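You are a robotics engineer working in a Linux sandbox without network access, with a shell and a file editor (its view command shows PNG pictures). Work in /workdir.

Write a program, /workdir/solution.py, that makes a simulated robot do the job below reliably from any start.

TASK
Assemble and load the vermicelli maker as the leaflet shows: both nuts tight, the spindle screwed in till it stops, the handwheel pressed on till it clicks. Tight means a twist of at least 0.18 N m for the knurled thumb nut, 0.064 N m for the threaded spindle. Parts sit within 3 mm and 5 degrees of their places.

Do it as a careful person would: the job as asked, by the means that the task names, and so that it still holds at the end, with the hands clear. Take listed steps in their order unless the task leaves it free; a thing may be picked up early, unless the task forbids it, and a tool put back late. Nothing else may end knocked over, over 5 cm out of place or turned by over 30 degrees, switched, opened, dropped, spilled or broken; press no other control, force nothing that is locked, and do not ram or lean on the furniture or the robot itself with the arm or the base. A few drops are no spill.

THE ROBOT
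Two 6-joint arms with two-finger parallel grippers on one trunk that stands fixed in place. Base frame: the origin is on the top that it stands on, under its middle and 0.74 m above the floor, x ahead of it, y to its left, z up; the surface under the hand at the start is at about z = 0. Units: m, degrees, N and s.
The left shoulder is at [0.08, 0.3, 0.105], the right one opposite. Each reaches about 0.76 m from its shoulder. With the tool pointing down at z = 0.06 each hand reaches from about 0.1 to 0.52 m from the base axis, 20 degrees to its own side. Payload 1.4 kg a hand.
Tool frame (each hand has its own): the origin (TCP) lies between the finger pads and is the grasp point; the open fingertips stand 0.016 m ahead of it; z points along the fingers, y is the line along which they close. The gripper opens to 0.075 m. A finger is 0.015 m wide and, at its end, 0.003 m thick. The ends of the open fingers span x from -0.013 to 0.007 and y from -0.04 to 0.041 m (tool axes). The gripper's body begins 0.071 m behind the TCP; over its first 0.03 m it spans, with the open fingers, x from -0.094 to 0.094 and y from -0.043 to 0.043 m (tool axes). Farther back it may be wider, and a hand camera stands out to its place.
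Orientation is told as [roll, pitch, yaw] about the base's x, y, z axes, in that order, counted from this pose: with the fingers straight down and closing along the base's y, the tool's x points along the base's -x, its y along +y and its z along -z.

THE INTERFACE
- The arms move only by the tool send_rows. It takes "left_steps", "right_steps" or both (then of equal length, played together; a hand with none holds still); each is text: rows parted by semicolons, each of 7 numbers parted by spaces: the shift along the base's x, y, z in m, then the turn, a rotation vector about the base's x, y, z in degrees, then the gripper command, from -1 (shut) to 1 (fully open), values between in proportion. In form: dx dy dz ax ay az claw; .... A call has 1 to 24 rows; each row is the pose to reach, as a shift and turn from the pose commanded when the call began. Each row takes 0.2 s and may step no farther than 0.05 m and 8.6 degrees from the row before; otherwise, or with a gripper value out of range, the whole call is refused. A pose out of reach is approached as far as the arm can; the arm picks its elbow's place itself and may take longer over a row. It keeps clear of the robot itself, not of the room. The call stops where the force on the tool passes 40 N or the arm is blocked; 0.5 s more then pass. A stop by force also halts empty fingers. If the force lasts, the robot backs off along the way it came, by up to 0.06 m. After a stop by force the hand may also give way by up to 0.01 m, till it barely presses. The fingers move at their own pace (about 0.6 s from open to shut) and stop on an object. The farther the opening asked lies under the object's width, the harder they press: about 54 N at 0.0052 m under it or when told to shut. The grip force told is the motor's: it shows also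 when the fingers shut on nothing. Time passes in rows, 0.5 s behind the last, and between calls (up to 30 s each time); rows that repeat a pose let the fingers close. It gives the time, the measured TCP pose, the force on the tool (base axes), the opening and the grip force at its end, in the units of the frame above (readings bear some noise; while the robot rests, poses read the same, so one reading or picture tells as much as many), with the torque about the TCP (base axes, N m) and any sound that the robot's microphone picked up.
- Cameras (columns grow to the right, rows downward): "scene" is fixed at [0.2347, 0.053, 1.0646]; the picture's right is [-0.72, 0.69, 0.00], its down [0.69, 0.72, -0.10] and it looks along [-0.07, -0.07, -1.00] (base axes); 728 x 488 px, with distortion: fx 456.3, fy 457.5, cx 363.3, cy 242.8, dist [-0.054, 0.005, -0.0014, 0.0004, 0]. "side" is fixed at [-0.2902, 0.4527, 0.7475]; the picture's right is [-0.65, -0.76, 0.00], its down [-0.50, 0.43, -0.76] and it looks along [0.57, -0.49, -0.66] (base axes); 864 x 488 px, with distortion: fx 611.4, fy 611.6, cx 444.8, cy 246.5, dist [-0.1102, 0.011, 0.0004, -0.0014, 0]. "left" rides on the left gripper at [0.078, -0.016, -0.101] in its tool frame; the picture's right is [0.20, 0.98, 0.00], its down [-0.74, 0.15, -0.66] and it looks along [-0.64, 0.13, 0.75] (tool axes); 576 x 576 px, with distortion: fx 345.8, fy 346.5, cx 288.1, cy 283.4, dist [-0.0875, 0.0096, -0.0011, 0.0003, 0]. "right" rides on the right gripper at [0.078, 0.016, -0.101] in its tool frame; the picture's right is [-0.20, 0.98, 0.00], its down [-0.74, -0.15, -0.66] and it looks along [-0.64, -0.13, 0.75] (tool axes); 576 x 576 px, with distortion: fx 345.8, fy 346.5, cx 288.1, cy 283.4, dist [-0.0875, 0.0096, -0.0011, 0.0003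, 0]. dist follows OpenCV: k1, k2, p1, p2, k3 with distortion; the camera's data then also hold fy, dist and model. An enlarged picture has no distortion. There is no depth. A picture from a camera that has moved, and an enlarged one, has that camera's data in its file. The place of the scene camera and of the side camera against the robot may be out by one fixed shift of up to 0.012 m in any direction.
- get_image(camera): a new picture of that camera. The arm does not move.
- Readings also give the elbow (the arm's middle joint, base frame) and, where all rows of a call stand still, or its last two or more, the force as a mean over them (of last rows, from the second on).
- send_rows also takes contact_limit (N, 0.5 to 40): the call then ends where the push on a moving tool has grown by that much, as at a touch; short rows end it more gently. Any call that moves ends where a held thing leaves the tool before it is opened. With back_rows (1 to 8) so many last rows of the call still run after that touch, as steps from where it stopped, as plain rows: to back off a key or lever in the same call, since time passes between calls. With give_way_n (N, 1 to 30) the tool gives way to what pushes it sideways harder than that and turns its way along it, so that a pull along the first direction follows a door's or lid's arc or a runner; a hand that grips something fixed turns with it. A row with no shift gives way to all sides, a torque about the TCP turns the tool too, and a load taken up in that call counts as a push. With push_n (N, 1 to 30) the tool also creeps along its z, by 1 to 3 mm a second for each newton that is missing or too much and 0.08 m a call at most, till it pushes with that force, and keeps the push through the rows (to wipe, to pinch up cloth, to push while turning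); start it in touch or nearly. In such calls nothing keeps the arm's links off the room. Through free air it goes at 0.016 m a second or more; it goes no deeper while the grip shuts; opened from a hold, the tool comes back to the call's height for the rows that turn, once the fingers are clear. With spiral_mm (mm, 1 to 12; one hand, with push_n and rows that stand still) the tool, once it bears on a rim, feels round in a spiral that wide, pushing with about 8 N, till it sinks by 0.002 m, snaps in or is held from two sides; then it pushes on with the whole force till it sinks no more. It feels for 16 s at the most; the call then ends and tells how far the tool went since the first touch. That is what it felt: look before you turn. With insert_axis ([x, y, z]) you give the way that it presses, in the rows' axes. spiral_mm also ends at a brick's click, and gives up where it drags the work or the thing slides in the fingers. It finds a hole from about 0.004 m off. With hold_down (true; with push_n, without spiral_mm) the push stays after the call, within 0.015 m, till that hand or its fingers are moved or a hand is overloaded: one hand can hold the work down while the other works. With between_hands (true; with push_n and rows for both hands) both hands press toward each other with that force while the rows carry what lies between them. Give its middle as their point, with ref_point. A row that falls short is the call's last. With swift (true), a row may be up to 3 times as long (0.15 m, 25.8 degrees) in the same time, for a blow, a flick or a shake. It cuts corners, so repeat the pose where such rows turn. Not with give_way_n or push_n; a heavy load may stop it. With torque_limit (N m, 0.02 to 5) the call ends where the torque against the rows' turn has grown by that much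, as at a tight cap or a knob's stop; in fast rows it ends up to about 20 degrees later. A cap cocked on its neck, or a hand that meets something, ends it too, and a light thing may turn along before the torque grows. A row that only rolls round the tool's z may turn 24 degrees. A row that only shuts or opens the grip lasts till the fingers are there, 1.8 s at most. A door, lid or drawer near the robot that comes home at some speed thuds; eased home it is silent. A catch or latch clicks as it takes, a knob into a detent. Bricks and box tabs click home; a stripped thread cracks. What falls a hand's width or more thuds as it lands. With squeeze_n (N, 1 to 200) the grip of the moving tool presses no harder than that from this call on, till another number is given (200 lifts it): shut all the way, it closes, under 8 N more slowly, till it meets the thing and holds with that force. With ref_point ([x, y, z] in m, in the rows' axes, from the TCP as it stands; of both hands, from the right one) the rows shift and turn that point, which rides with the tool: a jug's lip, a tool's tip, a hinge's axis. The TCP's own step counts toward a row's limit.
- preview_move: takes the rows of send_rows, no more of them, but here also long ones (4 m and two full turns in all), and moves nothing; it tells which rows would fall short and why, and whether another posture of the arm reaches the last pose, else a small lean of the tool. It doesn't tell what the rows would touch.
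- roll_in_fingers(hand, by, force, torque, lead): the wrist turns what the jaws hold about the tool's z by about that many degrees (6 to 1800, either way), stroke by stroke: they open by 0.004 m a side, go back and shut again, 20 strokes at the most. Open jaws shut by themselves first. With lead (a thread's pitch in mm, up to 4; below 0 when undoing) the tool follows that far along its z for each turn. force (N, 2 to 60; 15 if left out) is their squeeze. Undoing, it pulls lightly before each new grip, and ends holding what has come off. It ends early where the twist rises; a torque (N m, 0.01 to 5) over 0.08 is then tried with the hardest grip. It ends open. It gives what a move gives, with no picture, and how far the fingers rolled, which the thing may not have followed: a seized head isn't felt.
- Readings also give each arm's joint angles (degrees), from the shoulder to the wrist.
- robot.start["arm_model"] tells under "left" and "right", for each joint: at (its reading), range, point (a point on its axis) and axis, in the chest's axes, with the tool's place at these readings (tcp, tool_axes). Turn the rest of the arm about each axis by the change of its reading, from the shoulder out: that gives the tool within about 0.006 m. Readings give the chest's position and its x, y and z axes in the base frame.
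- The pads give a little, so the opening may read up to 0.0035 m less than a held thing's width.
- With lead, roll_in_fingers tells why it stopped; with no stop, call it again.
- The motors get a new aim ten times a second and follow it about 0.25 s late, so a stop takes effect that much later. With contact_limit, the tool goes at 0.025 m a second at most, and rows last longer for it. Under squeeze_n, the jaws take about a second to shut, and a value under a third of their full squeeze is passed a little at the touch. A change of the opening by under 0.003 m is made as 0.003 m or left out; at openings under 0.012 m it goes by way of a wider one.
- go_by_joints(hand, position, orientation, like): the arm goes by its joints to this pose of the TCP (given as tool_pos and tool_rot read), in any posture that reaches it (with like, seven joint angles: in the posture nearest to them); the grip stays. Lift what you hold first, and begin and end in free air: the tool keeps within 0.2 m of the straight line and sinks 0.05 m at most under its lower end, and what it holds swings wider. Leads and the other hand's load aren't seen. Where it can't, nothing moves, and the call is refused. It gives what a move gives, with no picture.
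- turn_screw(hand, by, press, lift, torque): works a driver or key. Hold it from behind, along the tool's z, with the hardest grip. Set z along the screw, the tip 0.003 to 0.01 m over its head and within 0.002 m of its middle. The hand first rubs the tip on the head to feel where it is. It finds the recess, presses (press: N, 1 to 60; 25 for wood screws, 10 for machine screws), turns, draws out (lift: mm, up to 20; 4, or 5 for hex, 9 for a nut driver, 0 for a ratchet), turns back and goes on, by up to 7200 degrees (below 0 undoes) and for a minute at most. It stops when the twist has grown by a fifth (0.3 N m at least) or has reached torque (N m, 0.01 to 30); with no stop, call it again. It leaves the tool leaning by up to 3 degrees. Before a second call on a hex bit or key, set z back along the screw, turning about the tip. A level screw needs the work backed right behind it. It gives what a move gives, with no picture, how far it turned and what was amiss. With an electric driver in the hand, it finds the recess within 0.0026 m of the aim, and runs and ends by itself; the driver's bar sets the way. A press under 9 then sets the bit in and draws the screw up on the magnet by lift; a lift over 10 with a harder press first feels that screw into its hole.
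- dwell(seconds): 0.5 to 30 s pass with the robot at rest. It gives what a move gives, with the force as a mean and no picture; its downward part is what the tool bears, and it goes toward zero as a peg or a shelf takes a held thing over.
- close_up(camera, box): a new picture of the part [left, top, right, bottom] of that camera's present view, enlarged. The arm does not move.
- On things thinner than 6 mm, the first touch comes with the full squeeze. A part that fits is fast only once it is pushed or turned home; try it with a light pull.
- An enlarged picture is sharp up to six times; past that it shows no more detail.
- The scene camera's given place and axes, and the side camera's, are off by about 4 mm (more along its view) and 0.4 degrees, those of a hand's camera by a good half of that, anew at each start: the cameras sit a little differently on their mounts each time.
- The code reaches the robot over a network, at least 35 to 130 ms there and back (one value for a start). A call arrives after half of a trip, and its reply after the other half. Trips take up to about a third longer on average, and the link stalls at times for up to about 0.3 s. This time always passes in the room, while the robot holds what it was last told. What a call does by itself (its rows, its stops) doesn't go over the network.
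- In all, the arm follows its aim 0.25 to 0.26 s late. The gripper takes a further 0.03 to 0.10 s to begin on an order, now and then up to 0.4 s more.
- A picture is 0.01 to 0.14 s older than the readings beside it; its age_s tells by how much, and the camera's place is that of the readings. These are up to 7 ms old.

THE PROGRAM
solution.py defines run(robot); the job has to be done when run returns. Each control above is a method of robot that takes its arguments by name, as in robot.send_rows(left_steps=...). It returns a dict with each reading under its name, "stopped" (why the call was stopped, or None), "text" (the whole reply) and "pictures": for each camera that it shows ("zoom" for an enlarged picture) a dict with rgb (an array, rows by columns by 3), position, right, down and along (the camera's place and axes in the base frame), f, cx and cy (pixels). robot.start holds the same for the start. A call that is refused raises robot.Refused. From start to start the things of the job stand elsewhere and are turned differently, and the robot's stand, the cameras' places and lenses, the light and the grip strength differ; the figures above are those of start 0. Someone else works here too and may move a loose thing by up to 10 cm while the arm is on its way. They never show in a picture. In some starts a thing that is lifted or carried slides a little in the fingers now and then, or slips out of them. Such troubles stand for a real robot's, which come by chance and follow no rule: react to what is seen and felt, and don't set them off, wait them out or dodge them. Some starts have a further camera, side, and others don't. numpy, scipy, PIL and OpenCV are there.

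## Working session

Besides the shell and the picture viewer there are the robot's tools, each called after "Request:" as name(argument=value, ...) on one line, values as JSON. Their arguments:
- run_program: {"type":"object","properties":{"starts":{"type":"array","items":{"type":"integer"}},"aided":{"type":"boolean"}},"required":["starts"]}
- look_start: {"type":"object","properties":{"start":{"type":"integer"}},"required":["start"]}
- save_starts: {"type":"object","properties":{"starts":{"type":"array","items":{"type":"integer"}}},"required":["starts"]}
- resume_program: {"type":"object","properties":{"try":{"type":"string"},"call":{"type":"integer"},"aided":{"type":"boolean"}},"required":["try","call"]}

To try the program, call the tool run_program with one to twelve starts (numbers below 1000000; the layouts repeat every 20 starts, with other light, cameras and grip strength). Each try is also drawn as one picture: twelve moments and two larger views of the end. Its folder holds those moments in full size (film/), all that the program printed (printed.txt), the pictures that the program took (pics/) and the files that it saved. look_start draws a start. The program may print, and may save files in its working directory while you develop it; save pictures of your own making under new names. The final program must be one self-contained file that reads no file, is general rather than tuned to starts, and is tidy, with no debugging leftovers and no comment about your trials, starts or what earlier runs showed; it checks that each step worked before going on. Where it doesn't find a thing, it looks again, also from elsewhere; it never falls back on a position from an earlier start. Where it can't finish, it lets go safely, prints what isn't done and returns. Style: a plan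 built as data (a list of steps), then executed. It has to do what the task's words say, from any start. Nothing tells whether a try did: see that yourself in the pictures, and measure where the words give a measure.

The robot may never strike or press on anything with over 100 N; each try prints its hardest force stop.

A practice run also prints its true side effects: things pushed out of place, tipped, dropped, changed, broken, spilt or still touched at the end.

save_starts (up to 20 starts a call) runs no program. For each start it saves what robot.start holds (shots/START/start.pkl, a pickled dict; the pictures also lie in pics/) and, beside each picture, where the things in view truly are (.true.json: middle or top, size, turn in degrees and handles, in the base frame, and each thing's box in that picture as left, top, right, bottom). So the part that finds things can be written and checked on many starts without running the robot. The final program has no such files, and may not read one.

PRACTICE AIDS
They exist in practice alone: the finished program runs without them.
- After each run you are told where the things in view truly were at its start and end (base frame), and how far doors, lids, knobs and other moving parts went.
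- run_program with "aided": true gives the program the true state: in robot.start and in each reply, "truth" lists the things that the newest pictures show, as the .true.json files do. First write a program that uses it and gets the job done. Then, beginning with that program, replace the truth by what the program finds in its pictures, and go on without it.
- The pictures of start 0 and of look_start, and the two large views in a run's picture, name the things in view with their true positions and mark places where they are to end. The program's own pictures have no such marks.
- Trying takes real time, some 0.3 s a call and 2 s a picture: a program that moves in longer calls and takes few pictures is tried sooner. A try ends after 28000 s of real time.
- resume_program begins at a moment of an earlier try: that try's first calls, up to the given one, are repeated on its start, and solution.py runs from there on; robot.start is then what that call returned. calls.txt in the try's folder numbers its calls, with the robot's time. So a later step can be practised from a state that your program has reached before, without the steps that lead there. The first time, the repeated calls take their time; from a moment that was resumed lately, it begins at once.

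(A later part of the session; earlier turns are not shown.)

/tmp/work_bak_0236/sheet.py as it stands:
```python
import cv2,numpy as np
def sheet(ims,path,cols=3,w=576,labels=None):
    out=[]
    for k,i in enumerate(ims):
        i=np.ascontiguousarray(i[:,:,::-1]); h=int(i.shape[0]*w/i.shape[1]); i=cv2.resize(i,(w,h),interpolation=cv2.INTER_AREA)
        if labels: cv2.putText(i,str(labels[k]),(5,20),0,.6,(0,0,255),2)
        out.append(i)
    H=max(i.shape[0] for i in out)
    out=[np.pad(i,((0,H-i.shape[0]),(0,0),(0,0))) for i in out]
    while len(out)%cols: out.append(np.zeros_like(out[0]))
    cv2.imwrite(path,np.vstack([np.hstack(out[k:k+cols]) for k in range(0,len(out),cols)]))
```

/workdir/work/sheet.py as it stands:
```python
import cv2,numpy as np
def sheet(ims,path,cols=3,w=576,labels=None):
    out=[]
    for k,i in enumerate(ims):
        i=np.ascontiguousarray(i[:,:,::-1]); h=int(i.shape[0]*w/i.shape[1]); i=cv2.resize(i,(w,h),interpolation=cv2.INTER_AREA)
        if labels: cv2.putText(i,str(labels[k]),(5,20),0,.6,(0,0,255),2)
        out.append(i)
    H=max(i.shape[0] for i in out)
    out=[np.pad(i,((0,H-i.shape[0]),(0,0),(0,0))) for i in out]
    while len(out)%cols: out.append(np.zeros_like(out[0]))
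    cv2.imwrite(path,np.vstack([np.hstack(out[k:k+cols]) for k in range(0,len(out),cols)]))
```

```bash
cd /workdir; for s in 103; do sed -n '/STEP lay spindle/,/FAILED spindle/p' runs/027_start$s/log.txt | cut -c1-170 | awk 'NR<70'; done; ls runs/027_start103 runs/027_start103/fits | head -30
```

```text
[55 103s] STEP lay spindle
[56 103s]   review 0 crossbar 0.94 0.94 243 [ 0.2 -0.2 -0.7  0.   0.  -0. ]
[57 103s]   review 0 handwheel 0.86 0.86 232 [-0.1  0.1  0.3  0.   0.   0. ]
[58 103s]   review 0 piston 0.83 0.85 134 [-1.5  0.3  4.2 -0.1 -0.1 -0. ]
[59 103s]   review 0 dough 0.81 0.81 150 [ 1.5  0.8 -4.1 -0.  -0.   0. ]
[60 103s]   review 0 spindle 0.75 0.74 111 [ 0.1 -0.1 -0.  -0.1 -0.  -0. ]
[61 103s]   review 0 barrel 0.81 0.81 246 [-0.1 -0.1  1.   0.   0.   0. ]
[62 103s]   review 0 die 0.94 0.94 199 [-0.2 -0.   1.1  0.  -0.   0. ]
[63 103s]   review 0 nut 0.89 0.88 75 [-0.3  0.4  1.   0.  -0.1  0. ]
[64 103s]   review 1 nut 0.88 0.88 74 [-0.1  0.3  0.7  0.1  0.1 -0. ]
[64 103s]   hold right 0.0738 25 18.3 17.5
[64 103s]   hold right 0.0738 30 18.3 18.4
[64 103s]   hold right 0.0738 35 18.3 18.4
[64 103s]   hold right 0.0738 40 18.3 18.4
[67 110s]   see spindle 0.73 113 [-3.9 -4.2  0.6 -1.3  0.3 -0. ] z 8.5 tilt 0.9
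[67 110s]   worth 18.3 18.3
[69 113s]   see spindle 0.69 123 [-0.1 -1.7 -0.1 -0.2 -0.1  0. ] z 8.4 tilt 1.1
[69 113s]   worth 18.3 18.2
[73 125s]   gap 25.0 50.3 [-0.2  0.3  0.6 -0.1  0.3  0.2]
[75 128s]   load spindle 0.71 139 [ 1.5  0.9 -1.5 -0.5  0.3  0.3] gap 24.7
[75 128s]   sits -0.5 1
[76 131s] DROPPED spindle [ 386.7 -183.4  124. ] tilt 2
lay the spindle: dropped for practice
[76 131s] TROUBLE dropped for practice
[92 141s]   stand 0.82 [-0.   0.  -0.1 -0.  -0.   0. ]
[97 159s]   wide left 0.8 452 [ 1.1 -2.  -2.1 -0.2 -0.2 -0.3]
[98 159s]   near left 0.8 150 [ 0.7 -0.1  0.9  0.1  0.  -0.1]
[99 159s]   wide right 0.78 145 [ 0.9  0.5  0.1  0.  -0.  -0. ]
[100 159s]   near right 0.78 152 [ 0.   0.1  0.1  0.  -0.   0. ]
[100 159s]   part 0.19 [0.25, 0.13] 380 [ 0.7 -1.3  0.6  0.   0.   0. ] at [  0.7  -1.3 -10.4] tilt 0.0 7
[100 159s]   part 0.26 [0.39, 0.13] 396 [-3.6  2.6 10.1  3.   3.6 -0. ] at [-3.6  2.6 -0.9] tilt 4.7 16
[100 159s]   part 0.3 [0.26, 0.34] 458 [-32.7   0.1   8.5   0.1  43.9   0. ] at [-32.7   0.1   8.5] tilt 43.9 80
[101 159s]   review 0 piston 0.82 0.85 134 [-1.6  0.4  4.4 -0.1 -0.2 -0.1]
[102 159s]   review 0 dough 0.82 0.81 150 [ 1.5  0.8 -4.2 -0.  -0.   0. ]
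[114 178s]   option spindle 0.2 144 [ 380.1 -365.9   45.1] 83 25.1
[115 178s]   option spindle 0.35 48 [326.2  -7.3  54.9] 2 0.0
[116 178s]   option spindle 0.29 110 [ 328.1 -132.9   23.7] 85 7.7
[117 178s]   option spindle 0.23 127 [416.7 232.   55. ] 2 0.0
[118 178s]   option spindle 0.44 155 [ 401.6 -173.8   18.6] 83 1.6
[119 178s]   option spindle 0.32 203 [333.3  79.7  18.6] 83 -0.6
[123 196s]   option spindle 0.14 138 [ 396.5 -353.2   47.5] 83 27.1
[124 196s]   option spindle 0.41 41 [350.2 -81.6  54.7] 1 0.0
[125 196s]   option spindle 0.23 121 [ 338.7 -329.7   54. ] 3 0.0
[126 196s]   option spindle 0.21 148 [ 404.9 -271.7   53. ] 1 0.0
[127 196s]   option spindle 0.29 174 [ 387.  -165.3   20.8] 81 5.2
[128 196s]   option spindle 0.31 100 [ 363.1 -318.2   47.9] 85 30.7
[129 196s]   option spindle 0.44 47 [738.7 296.   11.5] 84 -2.5
[133 221s]   option spindle 0.14 133 [ 389.4 -348.3   46.9] 83 27.9
[134 221s]   option spindle 0.21 169 [ 387.8 -278.4   52.2] 1 0.0
[135 221s]   option spindle 0.22 111 [475.1  19.7  45.6] 4 0.0
[136 221s]   option spindle 0.4 72 [471.6   5.6  10.8] 83 -3.5
[137 221s]   option spindle 0.2 195 [ 357.5 -307.1   54.9] 6 0.0
[138 221s]   option spindle 0.23 174 [ 435.2 -443.2   11.1] 85 0.7
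[139 221s]   option spindle 0.44 204 [ 402.9 -192.4   18.7] 83 -0.8
[143 244s]   option spindle 0.18 139 [ 372.3 -348.8   54.1] 2 0.0
[144 244s]   option spindle 0.35 154 [ 351.5 -148.7   48.3] 0 0.0
[145 244s]   option spindle 0.22 47 [405.1 -91.7  23.5] 82 6.2
[146 244s]   option spindle 0.19 163 [ 363.  -268.    54.5] 1 0.0
[147 244s]   option spindle 0.44 179 [ 391.5 -183.8   18.6] 83 -1.6
[148 244s]   option spindle 0.27 217 [ 440.2 -288.9   24.9] 81 1.4
[152 266s]   option spindle 0.15 91 [ 394.3 -351.1   48.2] 82 27.5
[153 266s]   option spindle 0.22 89 [368.4 365.9  47. ] 1 0.0
[154 266s]   option spindle 0.2 124 [374.9 392.5  11. ] 84 4.2
[155 266s]   option spindle 0.26 144 [ 397.  -274.9   54.3] 1 0.0
[156 266s]   option spindle 0.42 110 [403.9 507.1  12.6] 88 0.5
[157 266s]   option spindle 0.31 193 [ 290.4 -143.    23. ] 86 8.2
[158 266s]   option spindle 0.52 38 [371.5 363.2  12.2] 88 5.2
[163 295s]   option spindle 0.0 0 [ 378.6 -352.6   55. ] 0 0.0
[164 295s]   option spindle 0.14 208 [384.4 402.1  11.7] 87 3.7
runs/027_start103:
before_0.pkl
before_1.pkl
before_2.pkl
before_3.pkl
calls.txt
film
film.png
fits
log.txt
pics
printed.txt
solution.py

runs/027_start103/fits:
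0014_001_idcrossbar.pkl
0014_001_idcrossbar_0.jpg
0015_002_idhandwheel.pkl
0015_002_idhandwheel_0.jpg
0016_003_idpiston.pkl
0016_003_idpiston_0.jpg
0017_004_iddough.pkl
0017_004_iddough_0.jpg
0018_005_idspindle.pkl
0018_005_idspindle_0.jpg
0019_006_idspindle.pkl
0019_006_idspindle_0.jpg
0020_007_idspindle.pkl
0020_007_idspindle_0.jpg
0021_008_idbarrel.pkl
```

```bash
cd /workdir; cat work/dev.py | head -80; ls runs/027_start103/fits | grep -E "^01(18|39|47|27)" ; cat work/p4_view.py
```

```text
import glob,pickle,json,sys
for f in sorted(glob.glob('/workdir/work/p[0-9]_*.py')):
    exec(compile(open(f).read(),f,'exec'))
from sheet import sheet
np.set_printoptions(precision=4,suppress=True,linewidth=170)
def load(p): return pickle.load(open(p,'rb'))
def draw(view,items,blockers=(),img=None):
    im=view.rgb.copy() if img is None else img
    for k,(sh,T) in enumerate(items):
        o=Outline(sh,T,view,blockers,spacing=5)
        for u,v in o.pixels: cv2.circle(im,(int(u*16),int(v*16)),12,[(255,0,255),(0,255,255),(255,0,0),(0,255,0)][k%4],-1,cv2.LINE_AA,4)
    return im
def fit_dims(make,dims,free,items,iters=6,strides=(3,2,2,1,1,1),sig=2.0):
    """items: list of [T, views, prior, blockers]"""
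    dims=dict(dims); d0=dict(dims)
    for it,stride in enumerate(strides):
        n=len(free); A=np.eye(n)/sig**2; b=-np.array([dims[k]-d0[k] for k in free])/sig**2
        sh=make(**dims); sc=[]
        for item in items:
            T,views,prior,bl=item
            F=fit(sh,T,views,prior,bl,coarse=stride); item[0]=T=F.T; sc.append(round(F.score,2))
            Js=[];offs=[];cl=[]
            for v in views:
                o=Outline(sh,T,v,bl)
                if not len(o.pixels): continue
                off,c=o.match(4,float(stride))
                eye=apply(inv(T),v.eye); st=max(7*np.linalg.norm(eye)/v.f,0.0008)
                P0=sh.edges(eye,st)[0]; cols=[]
                for k in free:
                    for e in (1e-4,-1e-4):
                        P1=make(**{**dims,k:dims[k]+e}).edges(eye,st)[0]
                        if len(P1)==len(P0): break
                    dP=((P1-P0)/e)[o.index]@T[:3,:3].T
                    cols.append(np.sum(dP*o.jacobian[:,:3],1))
                Js.append(np.c_[np.array(cols).T,o.jacobian]); offs.append(off); cl.append(c)
            J=np.vstack(Js); off=np.hstack(offs); w=np.hstack(cl)/(1+(off/(2.5*stride))**2)**2/4
            Hh=J.T@(w[:,None]*J); g=J.T@(w*off); Hp=np.linalg.inv(Hh[n:,n:]+prior)
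            A+=Hh[:n,:n]-Hh[:n,n:]@Hp@Hh[n:,:n]; b+=g[:n]-Hh[:n,n:]@Hp@g[n:]
        s=np.linalg.solve(A,b)
        for k,x in zip(free,s): dims[k]+=x
    sd=np.sqrt(np.diag(np.linalg.inv(A)))
    print({k:f'{dims[k]:.2f}+-{e:.2f}' for k,e in zip(free,sd)},sc)
    return dims
class U(pickle.Unpickler):
    def find_class(s,m,n):
        if n in globals() and (m.startswith('<run') or m=='__main__'): return globals()[n]
        return super().find_class(m,n)
def load(p): return U(open(p,'rb')).load()
def views_of(D):
    out=[]
    for v in D['views']:
        T=v['T']; out.append(View(dict(rgb=cv2.imdecode(v['rgb'],1),f=v['f'],cx=v['centre'][0],cy=v['centre'][1]),T))
    return out
def mm(v): return np.round(np.asarray(v) * 1e3, 1)
def dd(a, b): return np.round(difference(a, b) * [1e3, 1e3, 1e3, 1, 1, 1], 1)
def show(pattern,path='a.png',cols=3,w=450,last=12):
    fs=sorted(glob.glob(pattern))[-last:]
    sheet([cv2.imread(f)[:,:,::-1] for f in fs],path,cols,w,[f.split('/')[-1][:-4] for f in fs])
def log(*a): print(*a)
def keep(*a,**k): pass
DBG={}
class Counting: pass
exec(open('/workdir/work/main1.py').read())
0118_027_idspindle.pkl
0118_027_idspindle_0.jpg
0127_033_idspindle.pkl
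0127_033_idspindle_0.jpg
0139_042_idspindle.pkl
0139_042_idspindle_0.jpg
0147_047_idspindle.pkl
0147_047_idspindle_0.jpg


# ---------------------------------------------------------------- pictures and model fitting

SLACK = (0.0003, 0.0003, 0.003)


def camera_pose(picture):
    axes = np.array([picture["right"], picture["down"], picture["along"]], float).T
    return pose(picture["position"], Rotation.from_matrix(axes).as_matrix())


class View:
    """A picture without distortion, and where its camera stood."""

    def __init__(self, picture, place=None):
        self.T = camera_pose(picture) if place is None else place
        self.f, self.centre = float(picture["f"]), np.array([picture["cx"], picture["cy"]], float)
        self.rgb = np.ascontiguousarray(picture["rgb"], np.uint8)
        if picture.get("dist") is not None:
            lens = np.array([[self.f, 0, self.centre[0]], [0, picture.get("fy", self.f), self.centre[1]], [0, 0, 1]])
            ideal = lens.copy()
            ideal[1, 1] = self.f
            self.rgb = cv2.undistort(self.rgb, lens, np.array(picture["dist"], float), None, ideal)
        self.size = np.array(self.rgb.shape[1::-1])
        self.blurs = {}

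    @property
    def eye(self):
        return self.T[:3, 3]

    def project(self, points):
        local = apply(inv(self.T), np.atleast_2d(points))
        return self.centre + self.f * local[:, :2] / np.maximum(local[:, 2:], 1e-3), local[:, 2]

    def on_level(self, pixel, z):
        ray = self.T[:3, :3] @ np.append((np.asarray(pixel) - self.centre) / self.f, 1.0)
        return self.eye + ray * (z - self.eye[2]) / ray[2]

    def inside(self, pixels, margin=3):
        return np.all((pixels >= margin) & (pixels <= self.size - 1 - margin), axis=-1)

    def blurred(self, sigma):
        if sigma not in self.blurs:
            self.blurs[sigma] = cv2.GaussianBlur(self.rgb.astype(np.float32), (0, 0), sigma)
        return self.blurs[sigma]

    def sample(self, pixels, sigma=1.0):
        pixels = np.ascontiguousarray(pixels, np.float32)
        grid = pixels if pixels.ndim == 3 else pixels[None]
        values = cv2.remap(self.blurred(sigma), grid, None, cv2.INTER_LINEAR, borderMode=cv2.BORDER_REPLICATE)
        return values if pixels.ndim == 3 else values[0]


class Outline:
    """The visible edge points of a placed shape in one view: pixels, normals and how they move with the shape."""

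    def __init__(self, shape, T, view, blockers=(), spacing=7.0):
        eye = apply(inv(T), view.eye)
        points, ways = shape.edges(eye, max(spacing * np.linalg.norm(eye) / view.f, 0.0008))
        seen = ~shape.hides(points, eye, -0.0003)
        self.index = np.flatnonzero(seen)
        points, ways = apply(T, points[seen]), ways[seen] @ T[:3, :3].T
        pixels, depth = view.project(points)
        seen = view.inside(pixels) & (depth > 0.02)
        for other, place in blockers:
            back = inv(place)
            seen[seen] = ~other.hides(apply(back, points[seen]), apply(back, view.eye), 0.0003)
        self.index, self.points, self.pixels, depth = self.index[seen], points[seen], pixels[seen], depth[seen]
        along = view.project(self.points + 1e-4 * ways[seen])[0] - self.pixels
        along /= np.linalg.norm(along, axis=1, keepdims=True) + 1e-12
        self.normals = np.c_[-along[:, 1], along[:, 0]]
        slope = -np.sum(self.normals * (self.pixels - view.centre), axis=1)
        pull = (np.c_[view.f * self.normals, slope] / depth[:, None]) @ view.T[:3, :3].T
        self.jacobian = np.c_[pull, np.cross(self.points - T[:3, 3], pull)]
        self.view = view

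    def profiles(self, reach, stride):
        """Edge strength across each point, at offsets from -reach to reach strides."""
        steps = np.arange(-reach - 1, reach + 2) * stride
        across = self.pixels[:, None] + steps[None, :, None] * self.normals[:, None]
        along = 2.0 * stride * np.c_[self.normals[:, 1], -self.normals[:, 0]][:, None]
        colour = sum(self.view.sample(across + k * along, 0.9 * stride) for k in (-1, 0, 1)) / 3
        return np.linalg.norm(colour[:, 2:] - colour[:, :-2], axis=2)

    def match(self, reach, stride):
        """For each point the offset (pixels) to the likeliest edge, and how clear that edge is (0 to 1)."""
        strength = self.profiles(reach + 1, stride)
        before, here, after = strength[:, :-2], strength[:, 1:-1], strength[:, 2:]
        clear = np.where((here >= before) & (here > after), here ** 2 / (here ** 2 + 100.0), 0.0)
        steps = np.arange(-reach, reach + 1)
        best = np.argmax(clear * np.exp(-0.5 * (steps / (0.8 * reach)) ** 2), axis=1)
        row = np.arange(len(best))
        a, b, c = before[row, best], here[row, best], after[row, best]
        fine = np.clip(0.5 * (a - c) / np.minimum(a - 2 * b + c, -1e-6), -0.5, 0.5)
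        return (steps[best] + fine) * stride, clear[row, best]

    def best_shift(self, radius):
        """The shift in pixels, within a radius, that lays the outline on the picture's edges."""
        scale = max(radius / 20.0, 1.5)
        small = cv2.resize(self.view.rgb, None, fx=1 / scale, fy=1 / scale, interpolation=cv2.INTER_AREA)
        reach = int(np.ceil(radius / scale))
        maps = np.pad(edge_maps(small), ((0, 0), (reach + 1, reach + 1), (reach + 1, reach + 1)))
        total = np.zeros((2 * reach + 1, 2 * reach + 1), np.float32)
        cells = np.rint((self.pixels + 0.5) / scale - 0.5).astype(int) + 1
        for (u, v), k in zip(cells, direction_bins(self.normals)):
            total += maps[k, v:v + 2 * reach + 1, u:u + 2 * reach + 1]
        steps = np.arange(-reach, reach + 1)
        total *= 1 - 0.1 * (steps[:, None] ** 2 + steps ** 2) / reach ** 2
        v, u = np.unravel_index(np.argmax(total), total.shape)
        return np.array([steps[u], steps[v]]) * scale


def direction_bins(normals):
    return np.rint(np.arctan2(normals[:, 1], normals[:, 0]) / np.pi * 8).astype(int) % 8


def edge_maps(rgb):
    """For eight directions, how clearly (0 to 1) each pixel lies on an edge across that direction."""
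    image = cv2.GaussianBlur(rgb.astype(np.float32), (0, 0), 0.7)
    gx, gy = cv2.Sobel(image, -1, 1, 0) / 4, cv2.Sobel(image, -1, 0, 1) / 4
    xx, xy, yy = (gx * gx).sum(axis=2), (gx * gy).sum(axis=2), (gy * gy).sum(axis=2)
    maps = []
    for t in np.arange(8) * np.pi / 8:
        power = np.cos(t) ** 2 * xx + 2 * np.cos(t) * np.sin(t) * xy + np.sin(t) ** 2 * yy
        maps.append(power / (xx + yy + 200.0) * (power / (xx + yy + 1e-3)) ** 3)
    return np.array(maps, np.float32)


def stiffness(shift, turn, axes=None):
    """A prior on a pose from its spreads (m, degrees; one number or three along the given axes)."""
    axes = np.eye(3) if axes is None else axes[:3, :3]
    out = np.zeros((6, 6))
    out[:3, :3] = axes @ np.diag(np.ones(3) / np.square(shift)) @ axes.T
    out[3:, 3:] = axes @ np.diag(np.ones(3) / np.square(np.radians(turn))) @ axes.T
    return out


class Fit:
    """A fitted pose, with the share of its outline that lies on edges and the number of points on that outline."""

    def __init__(self, T, score, count):
        self.T, self.score, self.count = T, score, count
        self.evidence = count * (score - 0.35)


def fit(shape, guess, views, prior, blockers=(), search=0.0, coarse=3):
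    """Lay a shape on the edges in the views, starting from a guess that may be off by search (m) across the first view.

    Each of several views may be a little out of place against the others, most of all along its line of sight.
    """
    T, slips = guess.copy(), np.zeros((len(views), 3))
    if search:
        first = Outline(shape, T, views[0], blockers)
        if len(first.pixels) >= 10:
            depth = np.median(views[0].project(first.points)[1])
            shift = first.best_shift(search * views[0].f / depth) * depth / views[0].f
            T = shifted(T, views[0].T[:3, :2] @ shift)
    slack = SLACK if len(views) > 1 else 1e-6
    prior = block_diag(prior, *(stiffness(slack, 1, upright((0, 0, 0), T[:3, 3] - view.eye))[:3, :3] for view in views))
    for stride in [s for s in (4.0, 3.0, 2.0) if s <= coarse for _ in range(3)] + [1.0] * 4:
        outlines = [Outline(shape, shifted(T, slip), view, blockers) for view, slip in zip(views, slips)]
        counts = np.array([len(o.pixels) for o in outlines])
        if counts.sum() < 10:
            return Fit(guess, 0.0, counts.sum())
        offset, clear = np.hstack([o.match(4, stride) for o in outlines if len(o.pixels)])
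        J = np.c_[np.vstack([o.jacobian for o in outlines]), block_diag(*(o.jacobian[:, :3] for o in outlines))]
        away = np.r_[T[:3, 3] - guess[:3, 3], np.radians(rotvec(T[:3, :3] @ guess[:3, :3].T)), slips.ravel()]
        step = np.zeros(len(away))
        for width in (3.0, 2.0, 1.2, 1.0):
            weight = clear / (1 + ((offset - J @ step) / (width * stride)) ** 2) ** 2 / (2.0 * stride) ** 2
            step = np.linalg.solve(J.T @ (weight[:, None] * J) + prior, J.T @ (weight * offset) - prior @ away)
        T, slips = turned(shifted(T, step[:3]), np.degrees(step[3:6])), slips + step[6:].reshape(-1, 3)
    on_edge = clear * np.exp(-0.5 * ((offset - J @ step) / 1.3) ** 2)
    Fit.each = [round(float(np.mean(x)), 2) if len(x) else 0 for x in np.split(on_edge, np.cumsum(counts)[:-1])] #dbg
    return Fit(T, float(np.average(on_edge, weights=np.repeat(1 / (counts + 40), counts))), counts.sum())


def fit_in_depth(shape, guess, views, prior, blockers, eye, depths):
    """The best of several fits that begin nearer to and farther from an eye."""
    ray = unit(guess[:3, 3] - eye)
    rough = max((fit(shape, shifted(guess, depth * ray), views, prior, blockers) for depth in depths), key=lambda f: f.score)
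    return fit(shape, rough.T, views, prior, blockers, coarse=2)
```

```bash
cd /workdir/work; python3 -c "
from dev import *
fs=[f for f in sorted(glob.glob('../runs/027_start103/fits/*idspindle_0.jpg')) if f.split('/')[-1][:4] in ('0118','0127','0139','0147')]
fs+=[f for f in sorted(glob.glob('../runs/027_start109/fits/*idspindle_0.jpg'))][3:11]
sheet([cv2.imread(f)[:,:,::-1] for f in fs],'a.png',4,400,[f.split('/')[-1][:-4] for f in fs])
"; sed -n '/STEP lay spindle/,/FAILED spindle/p' ../runs/027_start109/log.txt | cut -c1-170 | grep -E "option spindle 0.[4-9]|see|TROUBLE|DROPP"| head -30;  sed -n '/STEP lay spindle/,$p' ../runs/027_start102/log.txt | cut -c1-170 | grep -E "option spindle 0.[4-9]|see|TROUBLE|DROPP"| head -30
```

```text
[370 666s]   see spindle 0.71 114 [ 1.8  2.9  0.   0.7 -0.6  0. ] z 7.4 tilt 0.2
[372 668s]   see spindle 0.68 130 [-4.7 -0.2 -0.  -0.4  2.9 -0. ] z 7.4 tilt 3.0
[379 686s] DROPPED spindle [ 392.2 -112.5  119.7] tilt 1
[379 686s] TROUBLE dropped for practice
[420 734s]   option spindle 0.47 181 [ 426.  -110.    18.6] 83 -0.9
[428 750s]   option spindle 0.58 209 [ 426.5 -112.3   18.9] 84 -0.3
[434 774s]   option spindle 0.4 61 [ 384.7 -232.7   45.7] 86 28.6
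[438 774s]   option spindle 0.64 231 [ 430.8 -111.    18.8] 84 -3.4
[440 774s]   option spindle 0.44 54 [467.7 225.   19.1] 84 -0.9
[448 804s]   option spindle 0.58 188 [ 427.  -112.3   18.6] 83 -1.9
[458 831s]   option spindle 0.47 195 [ 426.9 -113.    19. ] 84 1.7
[459 831s]   option spindle 0.52 25 [365.3  99.2  38.5] 84 18.8
[500 936s]   option spindle 0.59 190 [ 425.3 -113.6   18.9] 84 0.3
[508 963s]   option spindle 0.49 17 [590.3 -23.7  46.7] 1 0.0
[513 963s]   option spindle 0.41 90 [579.6 -45.3  45.7] 3 0.0
[530 1023s]   option spindle 0.48 59 [368.7  80.5  51.4] 1 0.0
[531 1023s]   option spindle 0.52 77 [366.4 -63.9  52.3] 3 0.0
[537 1036s]   option spindle 0.41 13 [ 382.6 -235.    43.3] 91 31.1
[539 1036s]   option spindle 0.42 98 [398.   79.9  45. ] 4 0.0
[540 1036s]   option spindle 0.43 106 [ 377.  -227.5   44.8] 85 25.3
[541 1036s]   option spindle 0.65 184 [ 426.8 -112.7   18.9] 84 -0.6
[566 1126s]   see spindle 0.05 134 [ 1.4 -3.6 -0.5  6.3 -0.2  0.2] z 4.8 tilt 4.6
[566 1126s] TROUBLE it is not where it was
[602 1138s]   option spindle 0.48 187 [ 425.9 -110.    18.7] 84 -0.6
[611 1161s]   option spindle 0.6 232 [ 427.5 -111.5   18.9] 84 -1.5
[616 1186s]   option spindle 0.44 53 [ 384.9 -232.4   45. ] 87 29.4
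[620 1186s]   option spindle 0.61 251 [ 430.3 -111.2   18.8] 84 -2.8
[630 1218s]   option spindle 0.56 219 [ 426.5 -112.9   18.7] 83 -1.4
[640 1244s]   option spindle 0.5 205 [ 427.  -113.    18.8] 84 1.3
[641 1244s]   option spindle 0.4 29 [364.6  95.5  35.2] 84 17.2
[734 1369s]   see spindle 0.74 114 [-0.1  0.6  1.7  0.9 -0.1 -0. ] z 9.5 tilt 0.6
[736 1371s]   see spindle 0.72 124 [-0.8 -0.7 -0.1  0.2  0.  -0. ] z 9.4 tilt 0.5
[743 1389s] DROPPED spindle [ 386.2 -255.9  113.2] tilt 3
[743 1389s] TROUBLE dropped for practice
[779 1436s]   option spindle 0.42 110 [250.4  71.3  51.1] 2 0.0
[782 1436s]   option spindle 0.52 156 [ 381.9 -277.3   19.3] 85 3.5
[786 1454s]   see spindle 0.21 152 [-6.9 -1.5 -1.4 -4.  -2.2 -0.2] z 2.7 tilt 5.3
[786 1454s] TROUBLE it is not where it was
[811 1464s]   option spindle 0.42 112 [250.   71.3  51. ] 2 0.0
[814 1464s]   option spindle 0.5 164 [ 381.7 -277.8   19.7] 87 1.9
[823 1484s]   option spindle 0.55 217 [ 380.3 -277.5   18.7] 84 1.5
[824 1484s]   option spindle 0.52 20 [407.  -89.6  17.1] 83 6.0
[832 1510s]   option spindle 0.88 13 [445.2 -93.5  11.8] 87 4.3
[833 1510s]   option spindle 0.5 242 [ 383.8 -277.9   18.8] 84 -3.5
[844 1538s]   option spindle 0.53 174 [ 380.2 -277.6   18.7] 84 1.9
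[853 1567s]   option spindle 0.6 197 [ 379.7 -277.2   19. ] 84 1.4
[872 1620s]   option spindle 0.44 111 [ 455.3 -717.8   11.5] 86 -1.0
[896 1676s]   option spindle 0.51 176 [ 380.9 -276.1   19.3] 85 6.2
[897 1676s]   option spindle 0.58 42 [719.1 298.   13.2] 80 -0.5
[916 1734s]   option spindle 0.46 183 [528.6 472.8  12.6] 89 4.9
[922 1769s]   option spindle 0.66 15 [ 495.8 -546.7   45.1] 3 0.0
[925 1769s]   option spindle 0.57 26 [ 557.2 -664.4   11.9] 82 -2.2
[961 1894s]   see spindle 0.62 165 [ 1.9 -0.9 -1.5  1.1 -0.   0.5] z 12.8 tilt 83.3
[963 1897s]   see spindle 0.62 184 [ 0.   0.1  0.5  0.1  0.  -0.2] z 13.4 tilt 83.2
```

View /workdir/work/a.png

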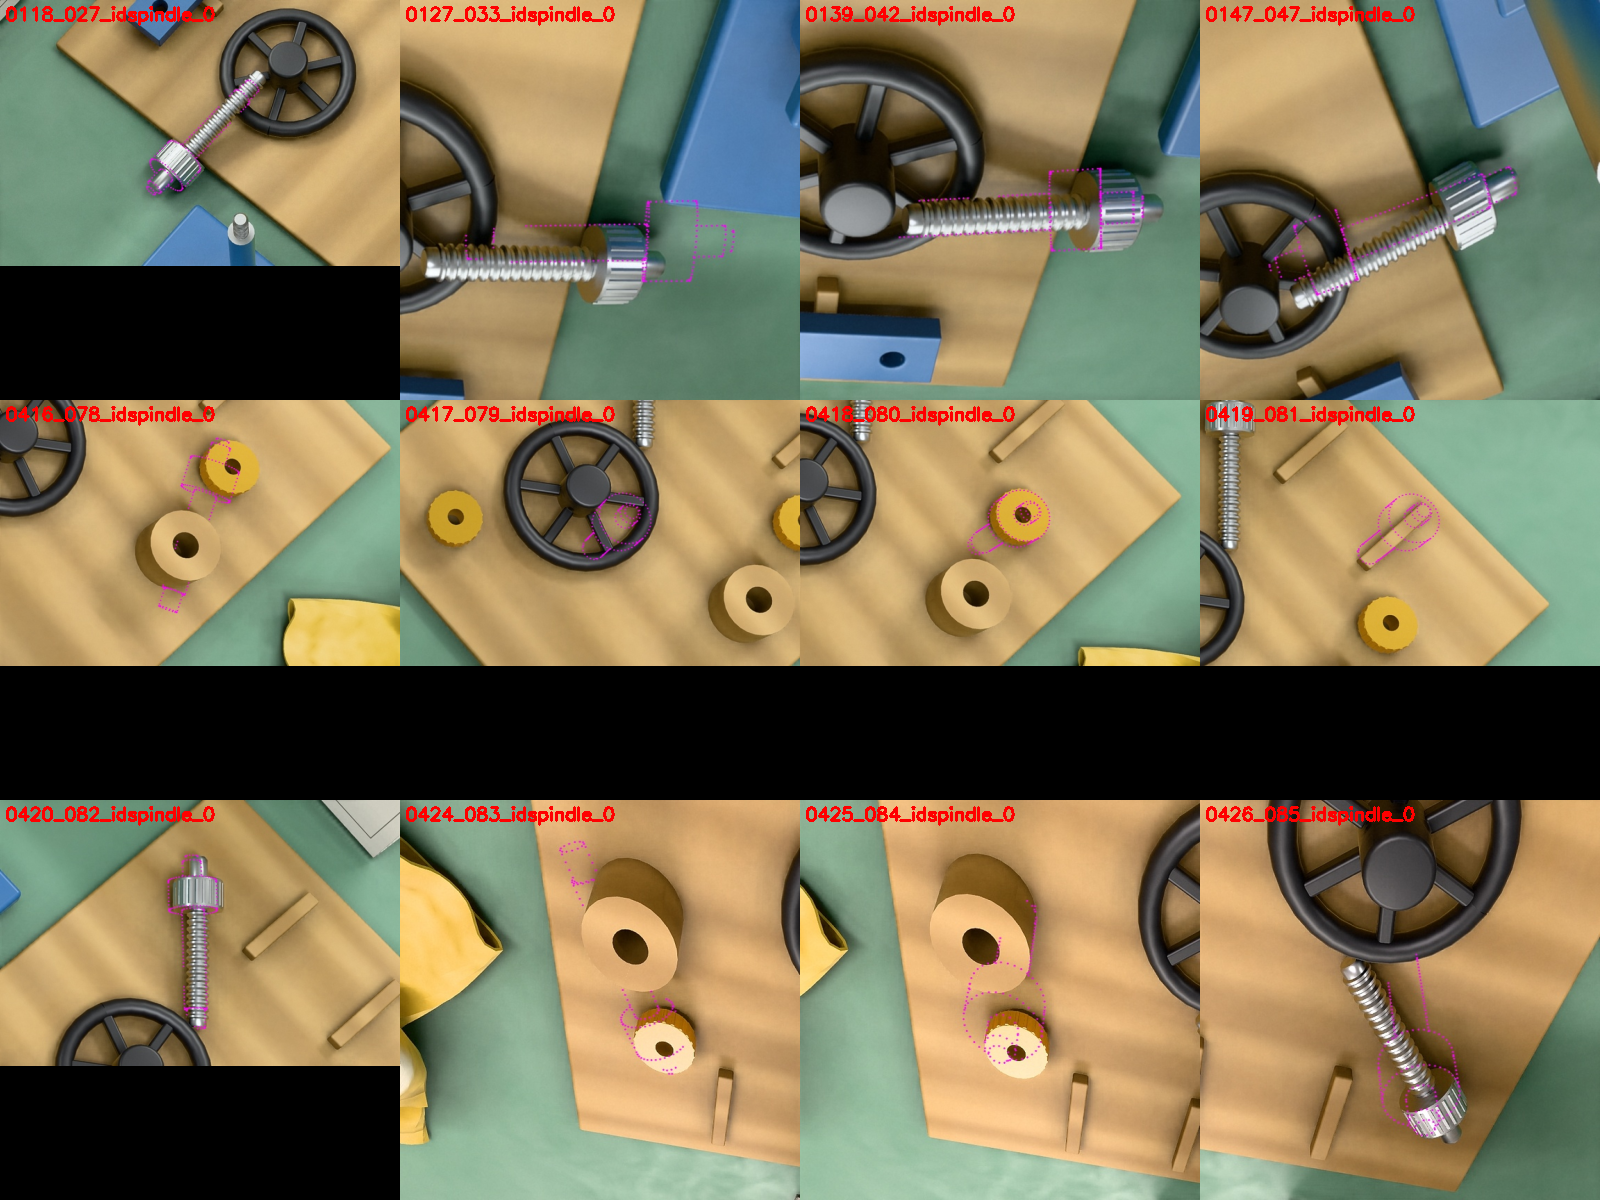

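```bash
cd /workdir/runs; sed -n '/STEP lay die/,/FAILED die/p' 027_start107/log.txt | cut -c1-170 | grep -v review | head -70; echo; sed -n '/STEP lay piston/,/FAILED piston/p' 027_start119/log.txt | cut -c1-170 | grep -v review | head -70
```

```text
[147 275s] STEP lay die
[154 275s]   hold left 0.0155 0 16.8 9.5
[154 275s]   hold left 0.0155 0 16.9 10.5
[154 275s]   hold left 0.0155 5 16.2 8.9
[154 275s]   hold left 0.0155 5 16.4 10.3
[154 275s]   hold left 0.0155 10 15.7 8.6
[154 275s]   hold left 0.0155 10 15.9 9.9
[158 288s]   see die 0.51 267 [-2.7  1.1 -1.5 -0.   0.3  0. ] z 6.6 tilt 0.2
[158 288s]   worth 16.9 15.0
[160 293s]   see die 0.56 254 [ 1.5 -1.7 -0.1 -0.1 -0.3  0. ] z 6.5 tilt 0.2
[160 293s]   worth 16.9 14.9
[166 317s]   gap 48.6 57.9 [ 3.7  3.  11.7  0.5 -1.1 -0.3]
lay the die: the fingers missed it
[168 319s] TROUBLE the fingers missed it
[185 329s]   stand 0.81 [ 1.6  0.4  0.2 -0.   0.   0.2]
[192 329s]   hold left 0.0155 0 14.9 9.5
[192 329s]   hold left 0.0155 0 14.9 10.4
[192 329s]   hold left 0.0155 5 14.3 8.9
[192 329s]   hold left 0.0155 5 14.4 10.4
[192 329s]   hold left 0.0155 10 13.9 8.6
[192 329s]   hold left 0.0155 10 13.9 9.9
[195 346s]   see die 0.7 252 [-10.    6.7  29.3  84.   48.7 -95. ] z 35.8 tilt 82.8
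[195 346s]   worth 14.9 -inf
[200 346s]   hold left 0.009 60 6.7 9.4
[200 346s]   hold right 0.009 60 16.7 9.1
[200 346s]   hold right 0.009 50 6.9 8.0
[202 360s]   route right 0.02 3 20.0
[205 366s]   see die 0.25 179 [  2.1 -11.   -3.2   5.8  -3.3  -0.3] z 32.6 tilt 89.5
lay the die: it is not where it was
[205 366s] TROUBLE it is not where it was
[211 376s]   route right 0.02 3 20.0
[223 382s]   stand 0.81 [-0.  -0.   0.2 -0.   0.   0. ]
[241 382s]   option die 0.94 211 [360.4 105.   17.7] 0 -2.8
[241 382s]   hold left 0.0155 0 16.0 9.6
[241 382s]   hold left 0.0155 0 17.6 10.4
[241 382s]   hold left 0.0155 5 15.4 9.0
[241 382s]   hold left 0.0155 5 17.0 10.4
[241 382s]   hold left 0.0155 10 14.9 8.5
[241 382s]   hold left 0.0155 10 16.6 9.9
[244 400s]   see die 0.29 268 [-2.2  0.2 -3.8 -0.1 -0.8 -0. ] z 4.9 tilt 0.7
lay the die: it is not where it was
[244 400s] TROUBLE it is not where it was
[261 413s]   stand 0.81 [-0.1  0.   0.2 -0.   0.  -0. ]
[279 413s]   option die 0.94 211 [360.3 104.9  17.9] 0 -2.6
[279 413s]   hold left 0.0155 0 16.2 9.6
[279 413s]   hold left 0.0155 0 17.7 10.4
[279 413s]   hold left 0.0155 5 15.6 9.0
[279 413s]   hold left 0.0155 5 17.2 10.4
[279 413s]   hold left 0.0155 10 15.1 8.5
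[279 413s]   hold left 0.0155 10 16.7 9.9
[282 432s]   see die 0.69 253 [ -9.1   8.7  26.6  83.3  49.1 -94.7] z 35.5 tilt 82.8
[282 432s]   worth 17.7 -inf
[287 432s]   hold left 0.009 70 11.7 9.1
[287 432s]   hold left 0.009 60 6.4 9.4
[290 446s]   see die 0.35 249 [11.1 -1.7 -5.3 -3.8  2.1  0.1] z 30.2 tilt 78.5
lay the die: it is not where it was
[290 446s] TROUBLE it is not where it was
[290 446s] FAILED die 4 attempts failed

[335 594s] STEP lay piston
[341 594s]   hold left 0.0195 10 18.3 18.3
[341 594s]   hold left 0.0195 15 18.3 18.3
[341 594s]   hold left 0.0195 20 18.3 18.3
[341 594s]   hold left 0.0195 25 18.3 18.1
[341 594s]   hold left 0.0195 30 18.3 17.9
[345 607s]   see piston 0.73 230 [-5.   1.4  2.2  0.5  0.9  0. ] z 10.5 tilt 1.3
[345 607s]   worth 18.3 18.2
[347 610s]   see piston 0.67 254 [-0.2  1.2 -1.2  0.   0.1  0. ] z 9.3 tilt 1.4
[347 610s]   worth 18.3 18.2
[352 628s]   gap 14.7 57.0 [ 1.2  0.2  1.9  0.2 -0.4  0. ]
[354 630s]   load piston 0.74 197 [ 1.4 -0.2  2.   1.   0.9 -0.2] gap 14.7
[354 630s]   sits 2.2 1
[354 630s]   route left 0.02 4 20.0
[355 635s] DROPPED piston [349.  215.3 186. ] tilt 14
lay the piston: dropped for practice
[355 635s] TROUBLE dropped for practice
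[372 643s]   stand 0.79 [ 1.9 -0.6 -0.4  0.1 -0.1 -0.2]
[377 663s]   wide right 0.74 490 [-0.8  0.6 -0.8 -0.1 -0.   0.2]
[378 663s]   near right 0.76 201 [-0.1  0.1  0.4 -0.   0.1  0.1]
[379 663s]   wide left 0.87 330 [-1.7  0.2 -1.1 -0.1  0.2 -0.1]
[380 663s]   near left 0.86 313 [ 0.3  0.   0.3 -0.  -0.1 -0. ]
[380 663s]   part 0.09 [0.09, 0.08] 508 [-1.4 -0.5 -0.2  0.   0.   0. ] at [ -1.4  -0.5 -10.2] tilt 0.0 7
[380 663s]   part 0.13 [0.18, 0.09] 517 [-1.4  1.3 10.5 -9.9 21.  -0.4] at [-1.4  1.3  0.5] tilt 23.2 16
[380 663s]   part 0.16 [0.12, 0.2] 486 [ -3.4   1.4  24.6 -49.3  35.2 120.2] at [-3.4  1.4 24.6] tilt 49.1 33
[393 679s]   option piston 0.73 150 [361.  324.4  21.4] 135 -2.8
[394 679s]   option piston 0.23 155 [364.4 331.3  21.5] 134 1.1
[394 679s]   turning left 0.005 110 12.4 70 [442.8 210.6  27.6]
[397 702s]   see piston 0.64 288 [-6.   3.2 -0.7  1.7  0.7 -0.6] z 28.9 tilt 137.2
[397 702s]   worth 12.4 11.1
[399 704s]   see piston 0.67 304 [ 1.3 -2.4  2.4 -1.6 -0.5  0.4] z 31.3 tilt 135.6
[399 704s]   worth 12.4 14.0
[403 717s]   gap 42.0 57.4 [ 0.9 -0.2  1.2  0.  -0.2 -0. ]
[405 719s]   load piston 0.59 263 [ 0.9  0.   1.6 -0.  -0.1  0.1] gap 42.0
[405 719s]   sits -1.4 0
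[408 739s]   set down [ 1.7  0.5  2.   0.2 -0.2  0.3] 80
[415 742s]   hold left 0.0195 50 17.0 16.8
[415 742s]   hold left 0.0195 40 16.9 16.7
[415 742s]   hold left 0.0195 30 12.6 16.7
[415 742s]   hold left 0.0195 70 9.6 17.9
[415 742s]   hold left 0.0195 80 14.5 17.5
[415 742s]   hold left 0.0195 90 12.9 16.5
[415 742s]   hold left 0.005 80 17.3 15.6
[415 742s]   hold left 0.005 70 17.2 16.5
[415 742s]   hold left 0.005 60 17.1 16.5
[415 742s]   hold left 0.005 50 16.5 15.2
[415 742s]   hold left 0.005 40 8.8 16.1
[415 742s]   hold left 0.005 30 9.4 10.0
[415 742s]   hold left 0.005 70 9.8 17.6
[415 742s]   hold left 0.005 80 8.8 17.5
[418 754s]   see piston 0.1 248 [-16.4   3.2   0.3   2.1  -0.1   4.5] z 29.1 tilt 82.1
lay the piston: it is not where it was
[418 754s] TROUBLE it is not where it was
[435 767s]   stand 0.79 [ 1.4 -0.2  0.9  0.1 -0.1  0.1]
[451 767s]   option piston 0.7 152 [352.9 309.6  19.9] 177 -3.3
[451 767s]   turning left 0.005 140 14.4 90 [168.5 500.3  21.2]
[454 793s]   see piston 0.78 238 [-4.7  2.6  3.5 -3.9  3.5  0. ] z 34.8 tilt 177.7
[454 793s]   worth 14.4 7.6
[459 793s]   turning left 0.005 130 14.9 90 [440.  311.6  29.4]
[462 814s]   see piston 0.68 253 [ 1.2  2.3 -1.8  2.5 -1.7 -0. ] z 33.1 tilt 179.2
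[462 814s]   worth 14.9 14.1
[464 817s]   see piston 0.61 263 [ 0.9 -2.1 -0.7 -0.1  0.2  0. ] z 32.3 tilt 179.3
[464 817s]   worth 14.9 12.5
[468 831s]   gap 42.0 56.8 [ 0.6 -0.1  0.9 -0.1  0.2  0.1]
[470 833s]   load piston 0.66 233 [-0.1  0.3  2.  -0.2 -0.4  0.3] gap 42.0
[470 833s]   sits -1.2 1
[474 857s]   set down [-0.5  2.   0.6  0.5 -0.   0.1] 90
[481 860s]   hold left 0.0195 50 7.7 17.9
[481 860s]   hold left 0.0195 60 17.1 18.0
[481 860s]   hold left 0.0195 70 17.0 17.9
```

```bash
cd /workdir/runs; sed -n '/STEP lay barrel/,/FAILED barrel/p' 027_start113/log.txt | cut -c1-170 | grep -v review | grep -vE "option barrel 0.[0-3]" | head -50; echo; sed -n '/STEP lay crossbar/,/FAILED crossbar/p' 027_start102/log.txt | cut -c1-170 | grep -v review | head -60
```

```text
[499 815s] STEP lay barrel
[503 815s]   hold left 0.052 10 18.3 16.7
[503 815s]   hold left 0.052 15 18.3 17.8
[503 815s]   hold left 0.052 20 18.3 18.0
[503 815s]   hold left 0.052 25 18.3 17.8
[507 828s]   see barrel 0.95 232 [-0.5 -0.3 -0.2  0.3  0.2  0. ] z 7.9 tilt 0.2
[507 828s]   worth 18.3 18.3
[509 830s]   see barrel 0.95 265 [ 0.1 -0.3 -0.5 -0.1  0.  -0. ] z 7.4 tilt 0.1
[509 830s]   worth 18.3 18.3
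[513 843s]   gap 48.8 55.9 [ 0.2  0.1  0.4  0.  -0.1 -0.1]
[515 845s]   load barrel 0.92 279 [ 0.   0.1 -0.4  0.1  0.1 -0. ] gap 48.8
[515 845s]   sits -0.4 0
[515 845s]   route left 0.02 3 20.0
[516 850s]   robot: heard: thud
[516 850s] DROPPED barrel [428.2  15.7 163.2] tilt 22
lay the barrel: dropped for practice
[516 850s] TROUBLE dropped for practice
[533 861s]   stand 0.82 [ 0.8 -0.1  0.2 -0.  -0.1 -0. ]
[538 878s]   wide right 0.76 279 [-1.4  0.1  1.5 -0.1 -0.  -0.4]
[539 878s]   near right 0.8 309 [ 0.1  0.1 -0.1 -0.1  0.1  0. ]
[540 878s]   wide left 0.85 274 [-1.6  0.1 -0.   0.   0.3 -0.2]
[541 878s]   near left 0.82 305 [ 0.2  0.1  0.3 -0.  -0.1  0.1]
[541 878s]   part 0.16 [0.15, 0.17] 560 [-0.5 -3.  -0.4  0.   0.   0. ] at [ -0.5  -3.  -14.4] tilt 0.0 7
[541 878s]   part 0.22 [0.3, 0.14] 476 [-2.2 -1.5 14.3 -1.6  3.1 -0. ] at [-2.2 -1.5  0.3] tilt 3.5 16
[541 878s]   part 0.27 [0.35, 0.19] 418 [ 15.5 -46.6  34.1 -81.3  60.8  81.1] at [ 15.5 -46.6  34.1] tilt 90.1 62
[559 895s]   option barrel 0.77 198 [ 548.6 -118.7   25.1] 90 -2.9
[560 895s]   option barrel 0.57 155 [287.8 -60.   82.6] 93 52.2
[561 895s]   option barrel 0.57 177 [290.3  49.9  86.8] 86 52.4
lay the barrel: no way to take it
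[561 895s] TROUBLE no way to take it
[578 948s]   stand 0.82 [ 1.3 -0.2 -0.3  0.  -0.2  0.2]
[595 948s]   option barrel 0.77 198 [ 548.6 -118.7   25.1] 90 -2.9
[596 948s]   option barrel 0.6 191 [288.  -59.9  82.7] 94 51.9
[597 948s]   option barrel 0.58 195 [290.4  49.8  87.2] 86 52.4
[606 972s]   option barrel 0.4 310 [ 537.1 -108.7   29.6] 92 2.6
[622 1019s]   option barrel 0.41 293 [ 542.  -112.4   25.5] 90 5.1
[623 1019s]   option barrel 0.57 31 [ 618.8 -139.8   26.1] 88 0.5
[632 1053s]   option barrel 0.56 231 [ 541.7 -110.3   27.6] 94 7.8
[633 1053s]   option barrel 0.74 105 [ 589.  -118.2   27.6] 86 -2.1
lay the barrel: no way to take it
[633 1053s] TROUBLE no way to take it
[649 1111s]   stand 0.82 [ 0.  0. -0. -0. -0.  0.]
[666 1111s]   option barrel 0.77 200 [ 548.6 -118.5   25.1] 90 -3.0
[667 1111s]   option barrel 0.6 191 [288.  -59.9  82.8] 94 51.9
[668 1111s]   option barrel 0.58 195 [290.4  49.8  87.4] 86 52.5
[675 1136s]   option barrel 0.4 293 [ 539.2 -110.8   29.1] 88 0.5
[685 1153s]   option barrel 0.4 131 [ 338.5 -147.5   33.1] 90 -0.1
[686 1153s]   option barrel 0.62 207 [309.9 -91.1  59.6] 90 26.1
[693 1173s]   option barrel 0.85 325 [ 541.6 -111.3   25.3] 90 3.2
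[694 1173s]   option barrel 0.68 18 [ 612.7 -131.6   26.4] 92 3.3

[292 520s] STEP lay crossbar
[298 520s]   hold right 0.011 15 16.7 14.4
[298 520s]   hold right 0.011 20 16.6 16.4
[298 520s]   hold right 0.011 25 16.6 17.1
[298 520s]   hold right 0.011 30 16.3 17.2
[298 520s]   hold right 0.011 35 15.9 17.2
[299 523s]   route right 0.02 3 20.0
[301 527s]   see crossbar 0.94 244 [-2.7 -2.3 -0.6  0.1  0.7  0.1] z 16.0 tilt 1.2
[301 527s]   worth 16.6 16.0
[303 530s]   see crossbar 0.92 257 [ 1.1 -0.7  0.6 -0.  -0.4  0. ] z 16.5 tilt 0.9
[303 530s]   worth 16.6 16.6
[308 546s]   gap 27.6 55.0 [ 1.2  0.2  3.4 -0.  -0.5  0. ]
[310 548s]   load crossbar 0.91 184 [ 2.1 -0.1  3.3  0.4 -0.1 -0.1] gap 27.6
[310 548s]   sits 3.9 0
[310 548s]   route right 0.02 3 20.0
[312 556s]   robot: heard: thud
[312 556s] DROPPED crossbar [ 352.6 -196.5  177.6] tilt 12
lay the crossbar: dropped for practice
[312 556s] TROUBLE dropped for practice
[326 564s]   stand 0.77 [-0.8 -0.2 -0.   0.   0.   0. ]
[331 582s]   wide left 0.77 488 [ 3.2 -3.3 -2.4 -0.5 -0.4 -0.4]
[332 582s]   near left 0.83 304 [-0.5  0.5  0.4  0.   0.  -0. ]
[333 582s]   wide right 0.87 168 [-1.3  0.4  0.1  0.1  0.2  0.2]
[334 582s]   near right 0.89 111 [ 0.1 -0.  -0.2 -0.   0.  -0.1]
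[334 582s]   part 0.25 [0.22, 0.28] 432 [ 1.8 -1.9 -4.2 -0.  -0.  -0.9] at [  1.8  -1.9 -26.2] tilt 0.0 7
[334 582s]   part 0.26 [0.24, 0.28] 400 [ 2.  -2.3 -3.4 -0.5 -2.7 -1.1] at [  2.   -2.3 -25.4] tilt 2.7 16
[334 582s]   part 0.32 [0.29, 0.35] 349 [ 10.5   5.4  25.8 175.9 -15.2  -1.8] at [10.5  5.4 25.8] tilt 176.3 180
[347 615s]   option crossbar 0.86 236 [ 355.1 -215.6   16.7] 177 4.3
[348 615s]   option crossbar 0.51 139 [ 381.5 -127.1   20.1] 177 11.3
[349 615s]   option crossbar 0.1 215 [ 237.1 -141.2   22.8] 88 -0.8
lay the crossbar: no way to take it
[349 615s] TROUBLE no way to take it
[364 631s]   stand 0.77 [ 1.1 -0.4  0.4 -0.  -0.2 -0.1]
[377 631s]   option crossbar 0.86 243 [ 355.1 -215.6   16.7] 177 4.0
[378 631s]   option crossbar 0.51 139 [ 381.2 -127.2   20.9] 177 12.1
[379 631s]   option crossbar 0.1 213 [ 238.6 -149.9   25.4] 90 2.1
[380 631s]   option nut 0.84 64 [ 265.9 -255.9   16.1] 1 -0.4
[381 631s]   option crossbar 0.83 122 [ 551.5 -196.    10.4] 168 -1.7
lay the crossbar: no way to take it
[381 631s] TROUBLE no way to take it
[396 666s]   stand 0.77 [ 0.  0. -0. -0. -0.  0.]
[409 666s]   option crossbar 0.86 243 [ 355.1 -215.6   16.7] 177 4.0
[410 666s]   option crossbar 0.51 139 [ 381.3 -127.2   20.9] 177 12.0
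[411 666s]   option crossbar 0.09 213 [ 236.6 -144.6   24. ] 93 1.2
[412 666s]   option crossbar 0.82 121 [ 551.5 -196.2   10.4] 168 -1.7
[416 688s]   option crossbar 0.61 306 [ 370.5 -221.8   25.8] 97 0.9
[420 698s]   option crossbar 0.74 202 [ 348.1 -215.2   18.2] 169 3.6
[421 698s]   option crossbar 0.81 119 [ 403.7 -120.2   15.1] 180 6.9
[422 698s]   option crossbar 0.31 195 [ 263.9 -215.2   21. ] 6 9.8
[422 698s]   turning right 0.011 160 5.3 120 [ 183.1 -353.9   70. ]
[423 713s]   route right 0.02 3 20.0
[425 716s]   see crossbar 0.09 120 [ 2.8 -3.1  0.6 -0.1 -2.   1.9] z 23.6 tilt 177.6
lay the crossbar: it is not where it was
[425 716s] TROUBLE it is not where it was
[425 716s] FAILED crossbar 4 attempts failed
```

```bash
cd /workdir/work; python3 -c "
from dev import *
fs=[f for f in sorted(glob.glob('../runs/027_start107/fits/*die_0.jpg'))]
print([f.split('/')[-1] for f in fs])
fs=fs[:12]
sheet([cv2.imread(f)[:,:,::-1] for f in fs],'a.png',4,400,[f.split('/')[-1][:-4] for f in fs])
"; grep -h "see die" ../runs/02[3-7]*/log.txt | awk '{print $5}' | tr '\n' ' '
```

```text
['0027_013_iddie_0.jpg', '0158_035_seedie_0.jpg', '0160_036_seedie_0.jpg', '0195_037_seedie_0.jpg', '0205_038_seedie_0.jpg', '0241_039_iddie_0.jpg', '0244_040_seedie_0.jpg', '0279_041_iddie_0.jpg', '0282_042_seedie_0.jpg', '0290_043_seedie_0.jpg', '0351_057_iddie_0.jpg']
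0.9 0.79 0.86 0.83 0.87 0.85 0.89 0.03 0.9 0.9 0.91 0.9 0.86 0.86 0.83 0.81 0.91 0.9 0.84 0.81 0.86 0.8 0.88 0.86 0.9 0.89 0.82 0.79 0.93 0.57 0.19 0.92 0.88 0.9 0.86 0.87 0.85 0.9 0.87 0.82 0.83 0.9 0.89 0.9 0.86 0.9 0.89 0.89 0.9 0.88 0.87 0.87 0.87 0.88 0.89 0.88 0.87 0.88 0.85 0.91 0.91 0.9 0.91 0.51 0.56 0.7 0.25 0.29 0.69 0.35 0.86 0.86 0.81 0.82 0.92 0.89 0.92 0.9 0.89 0.88 0.9 0.88 
```

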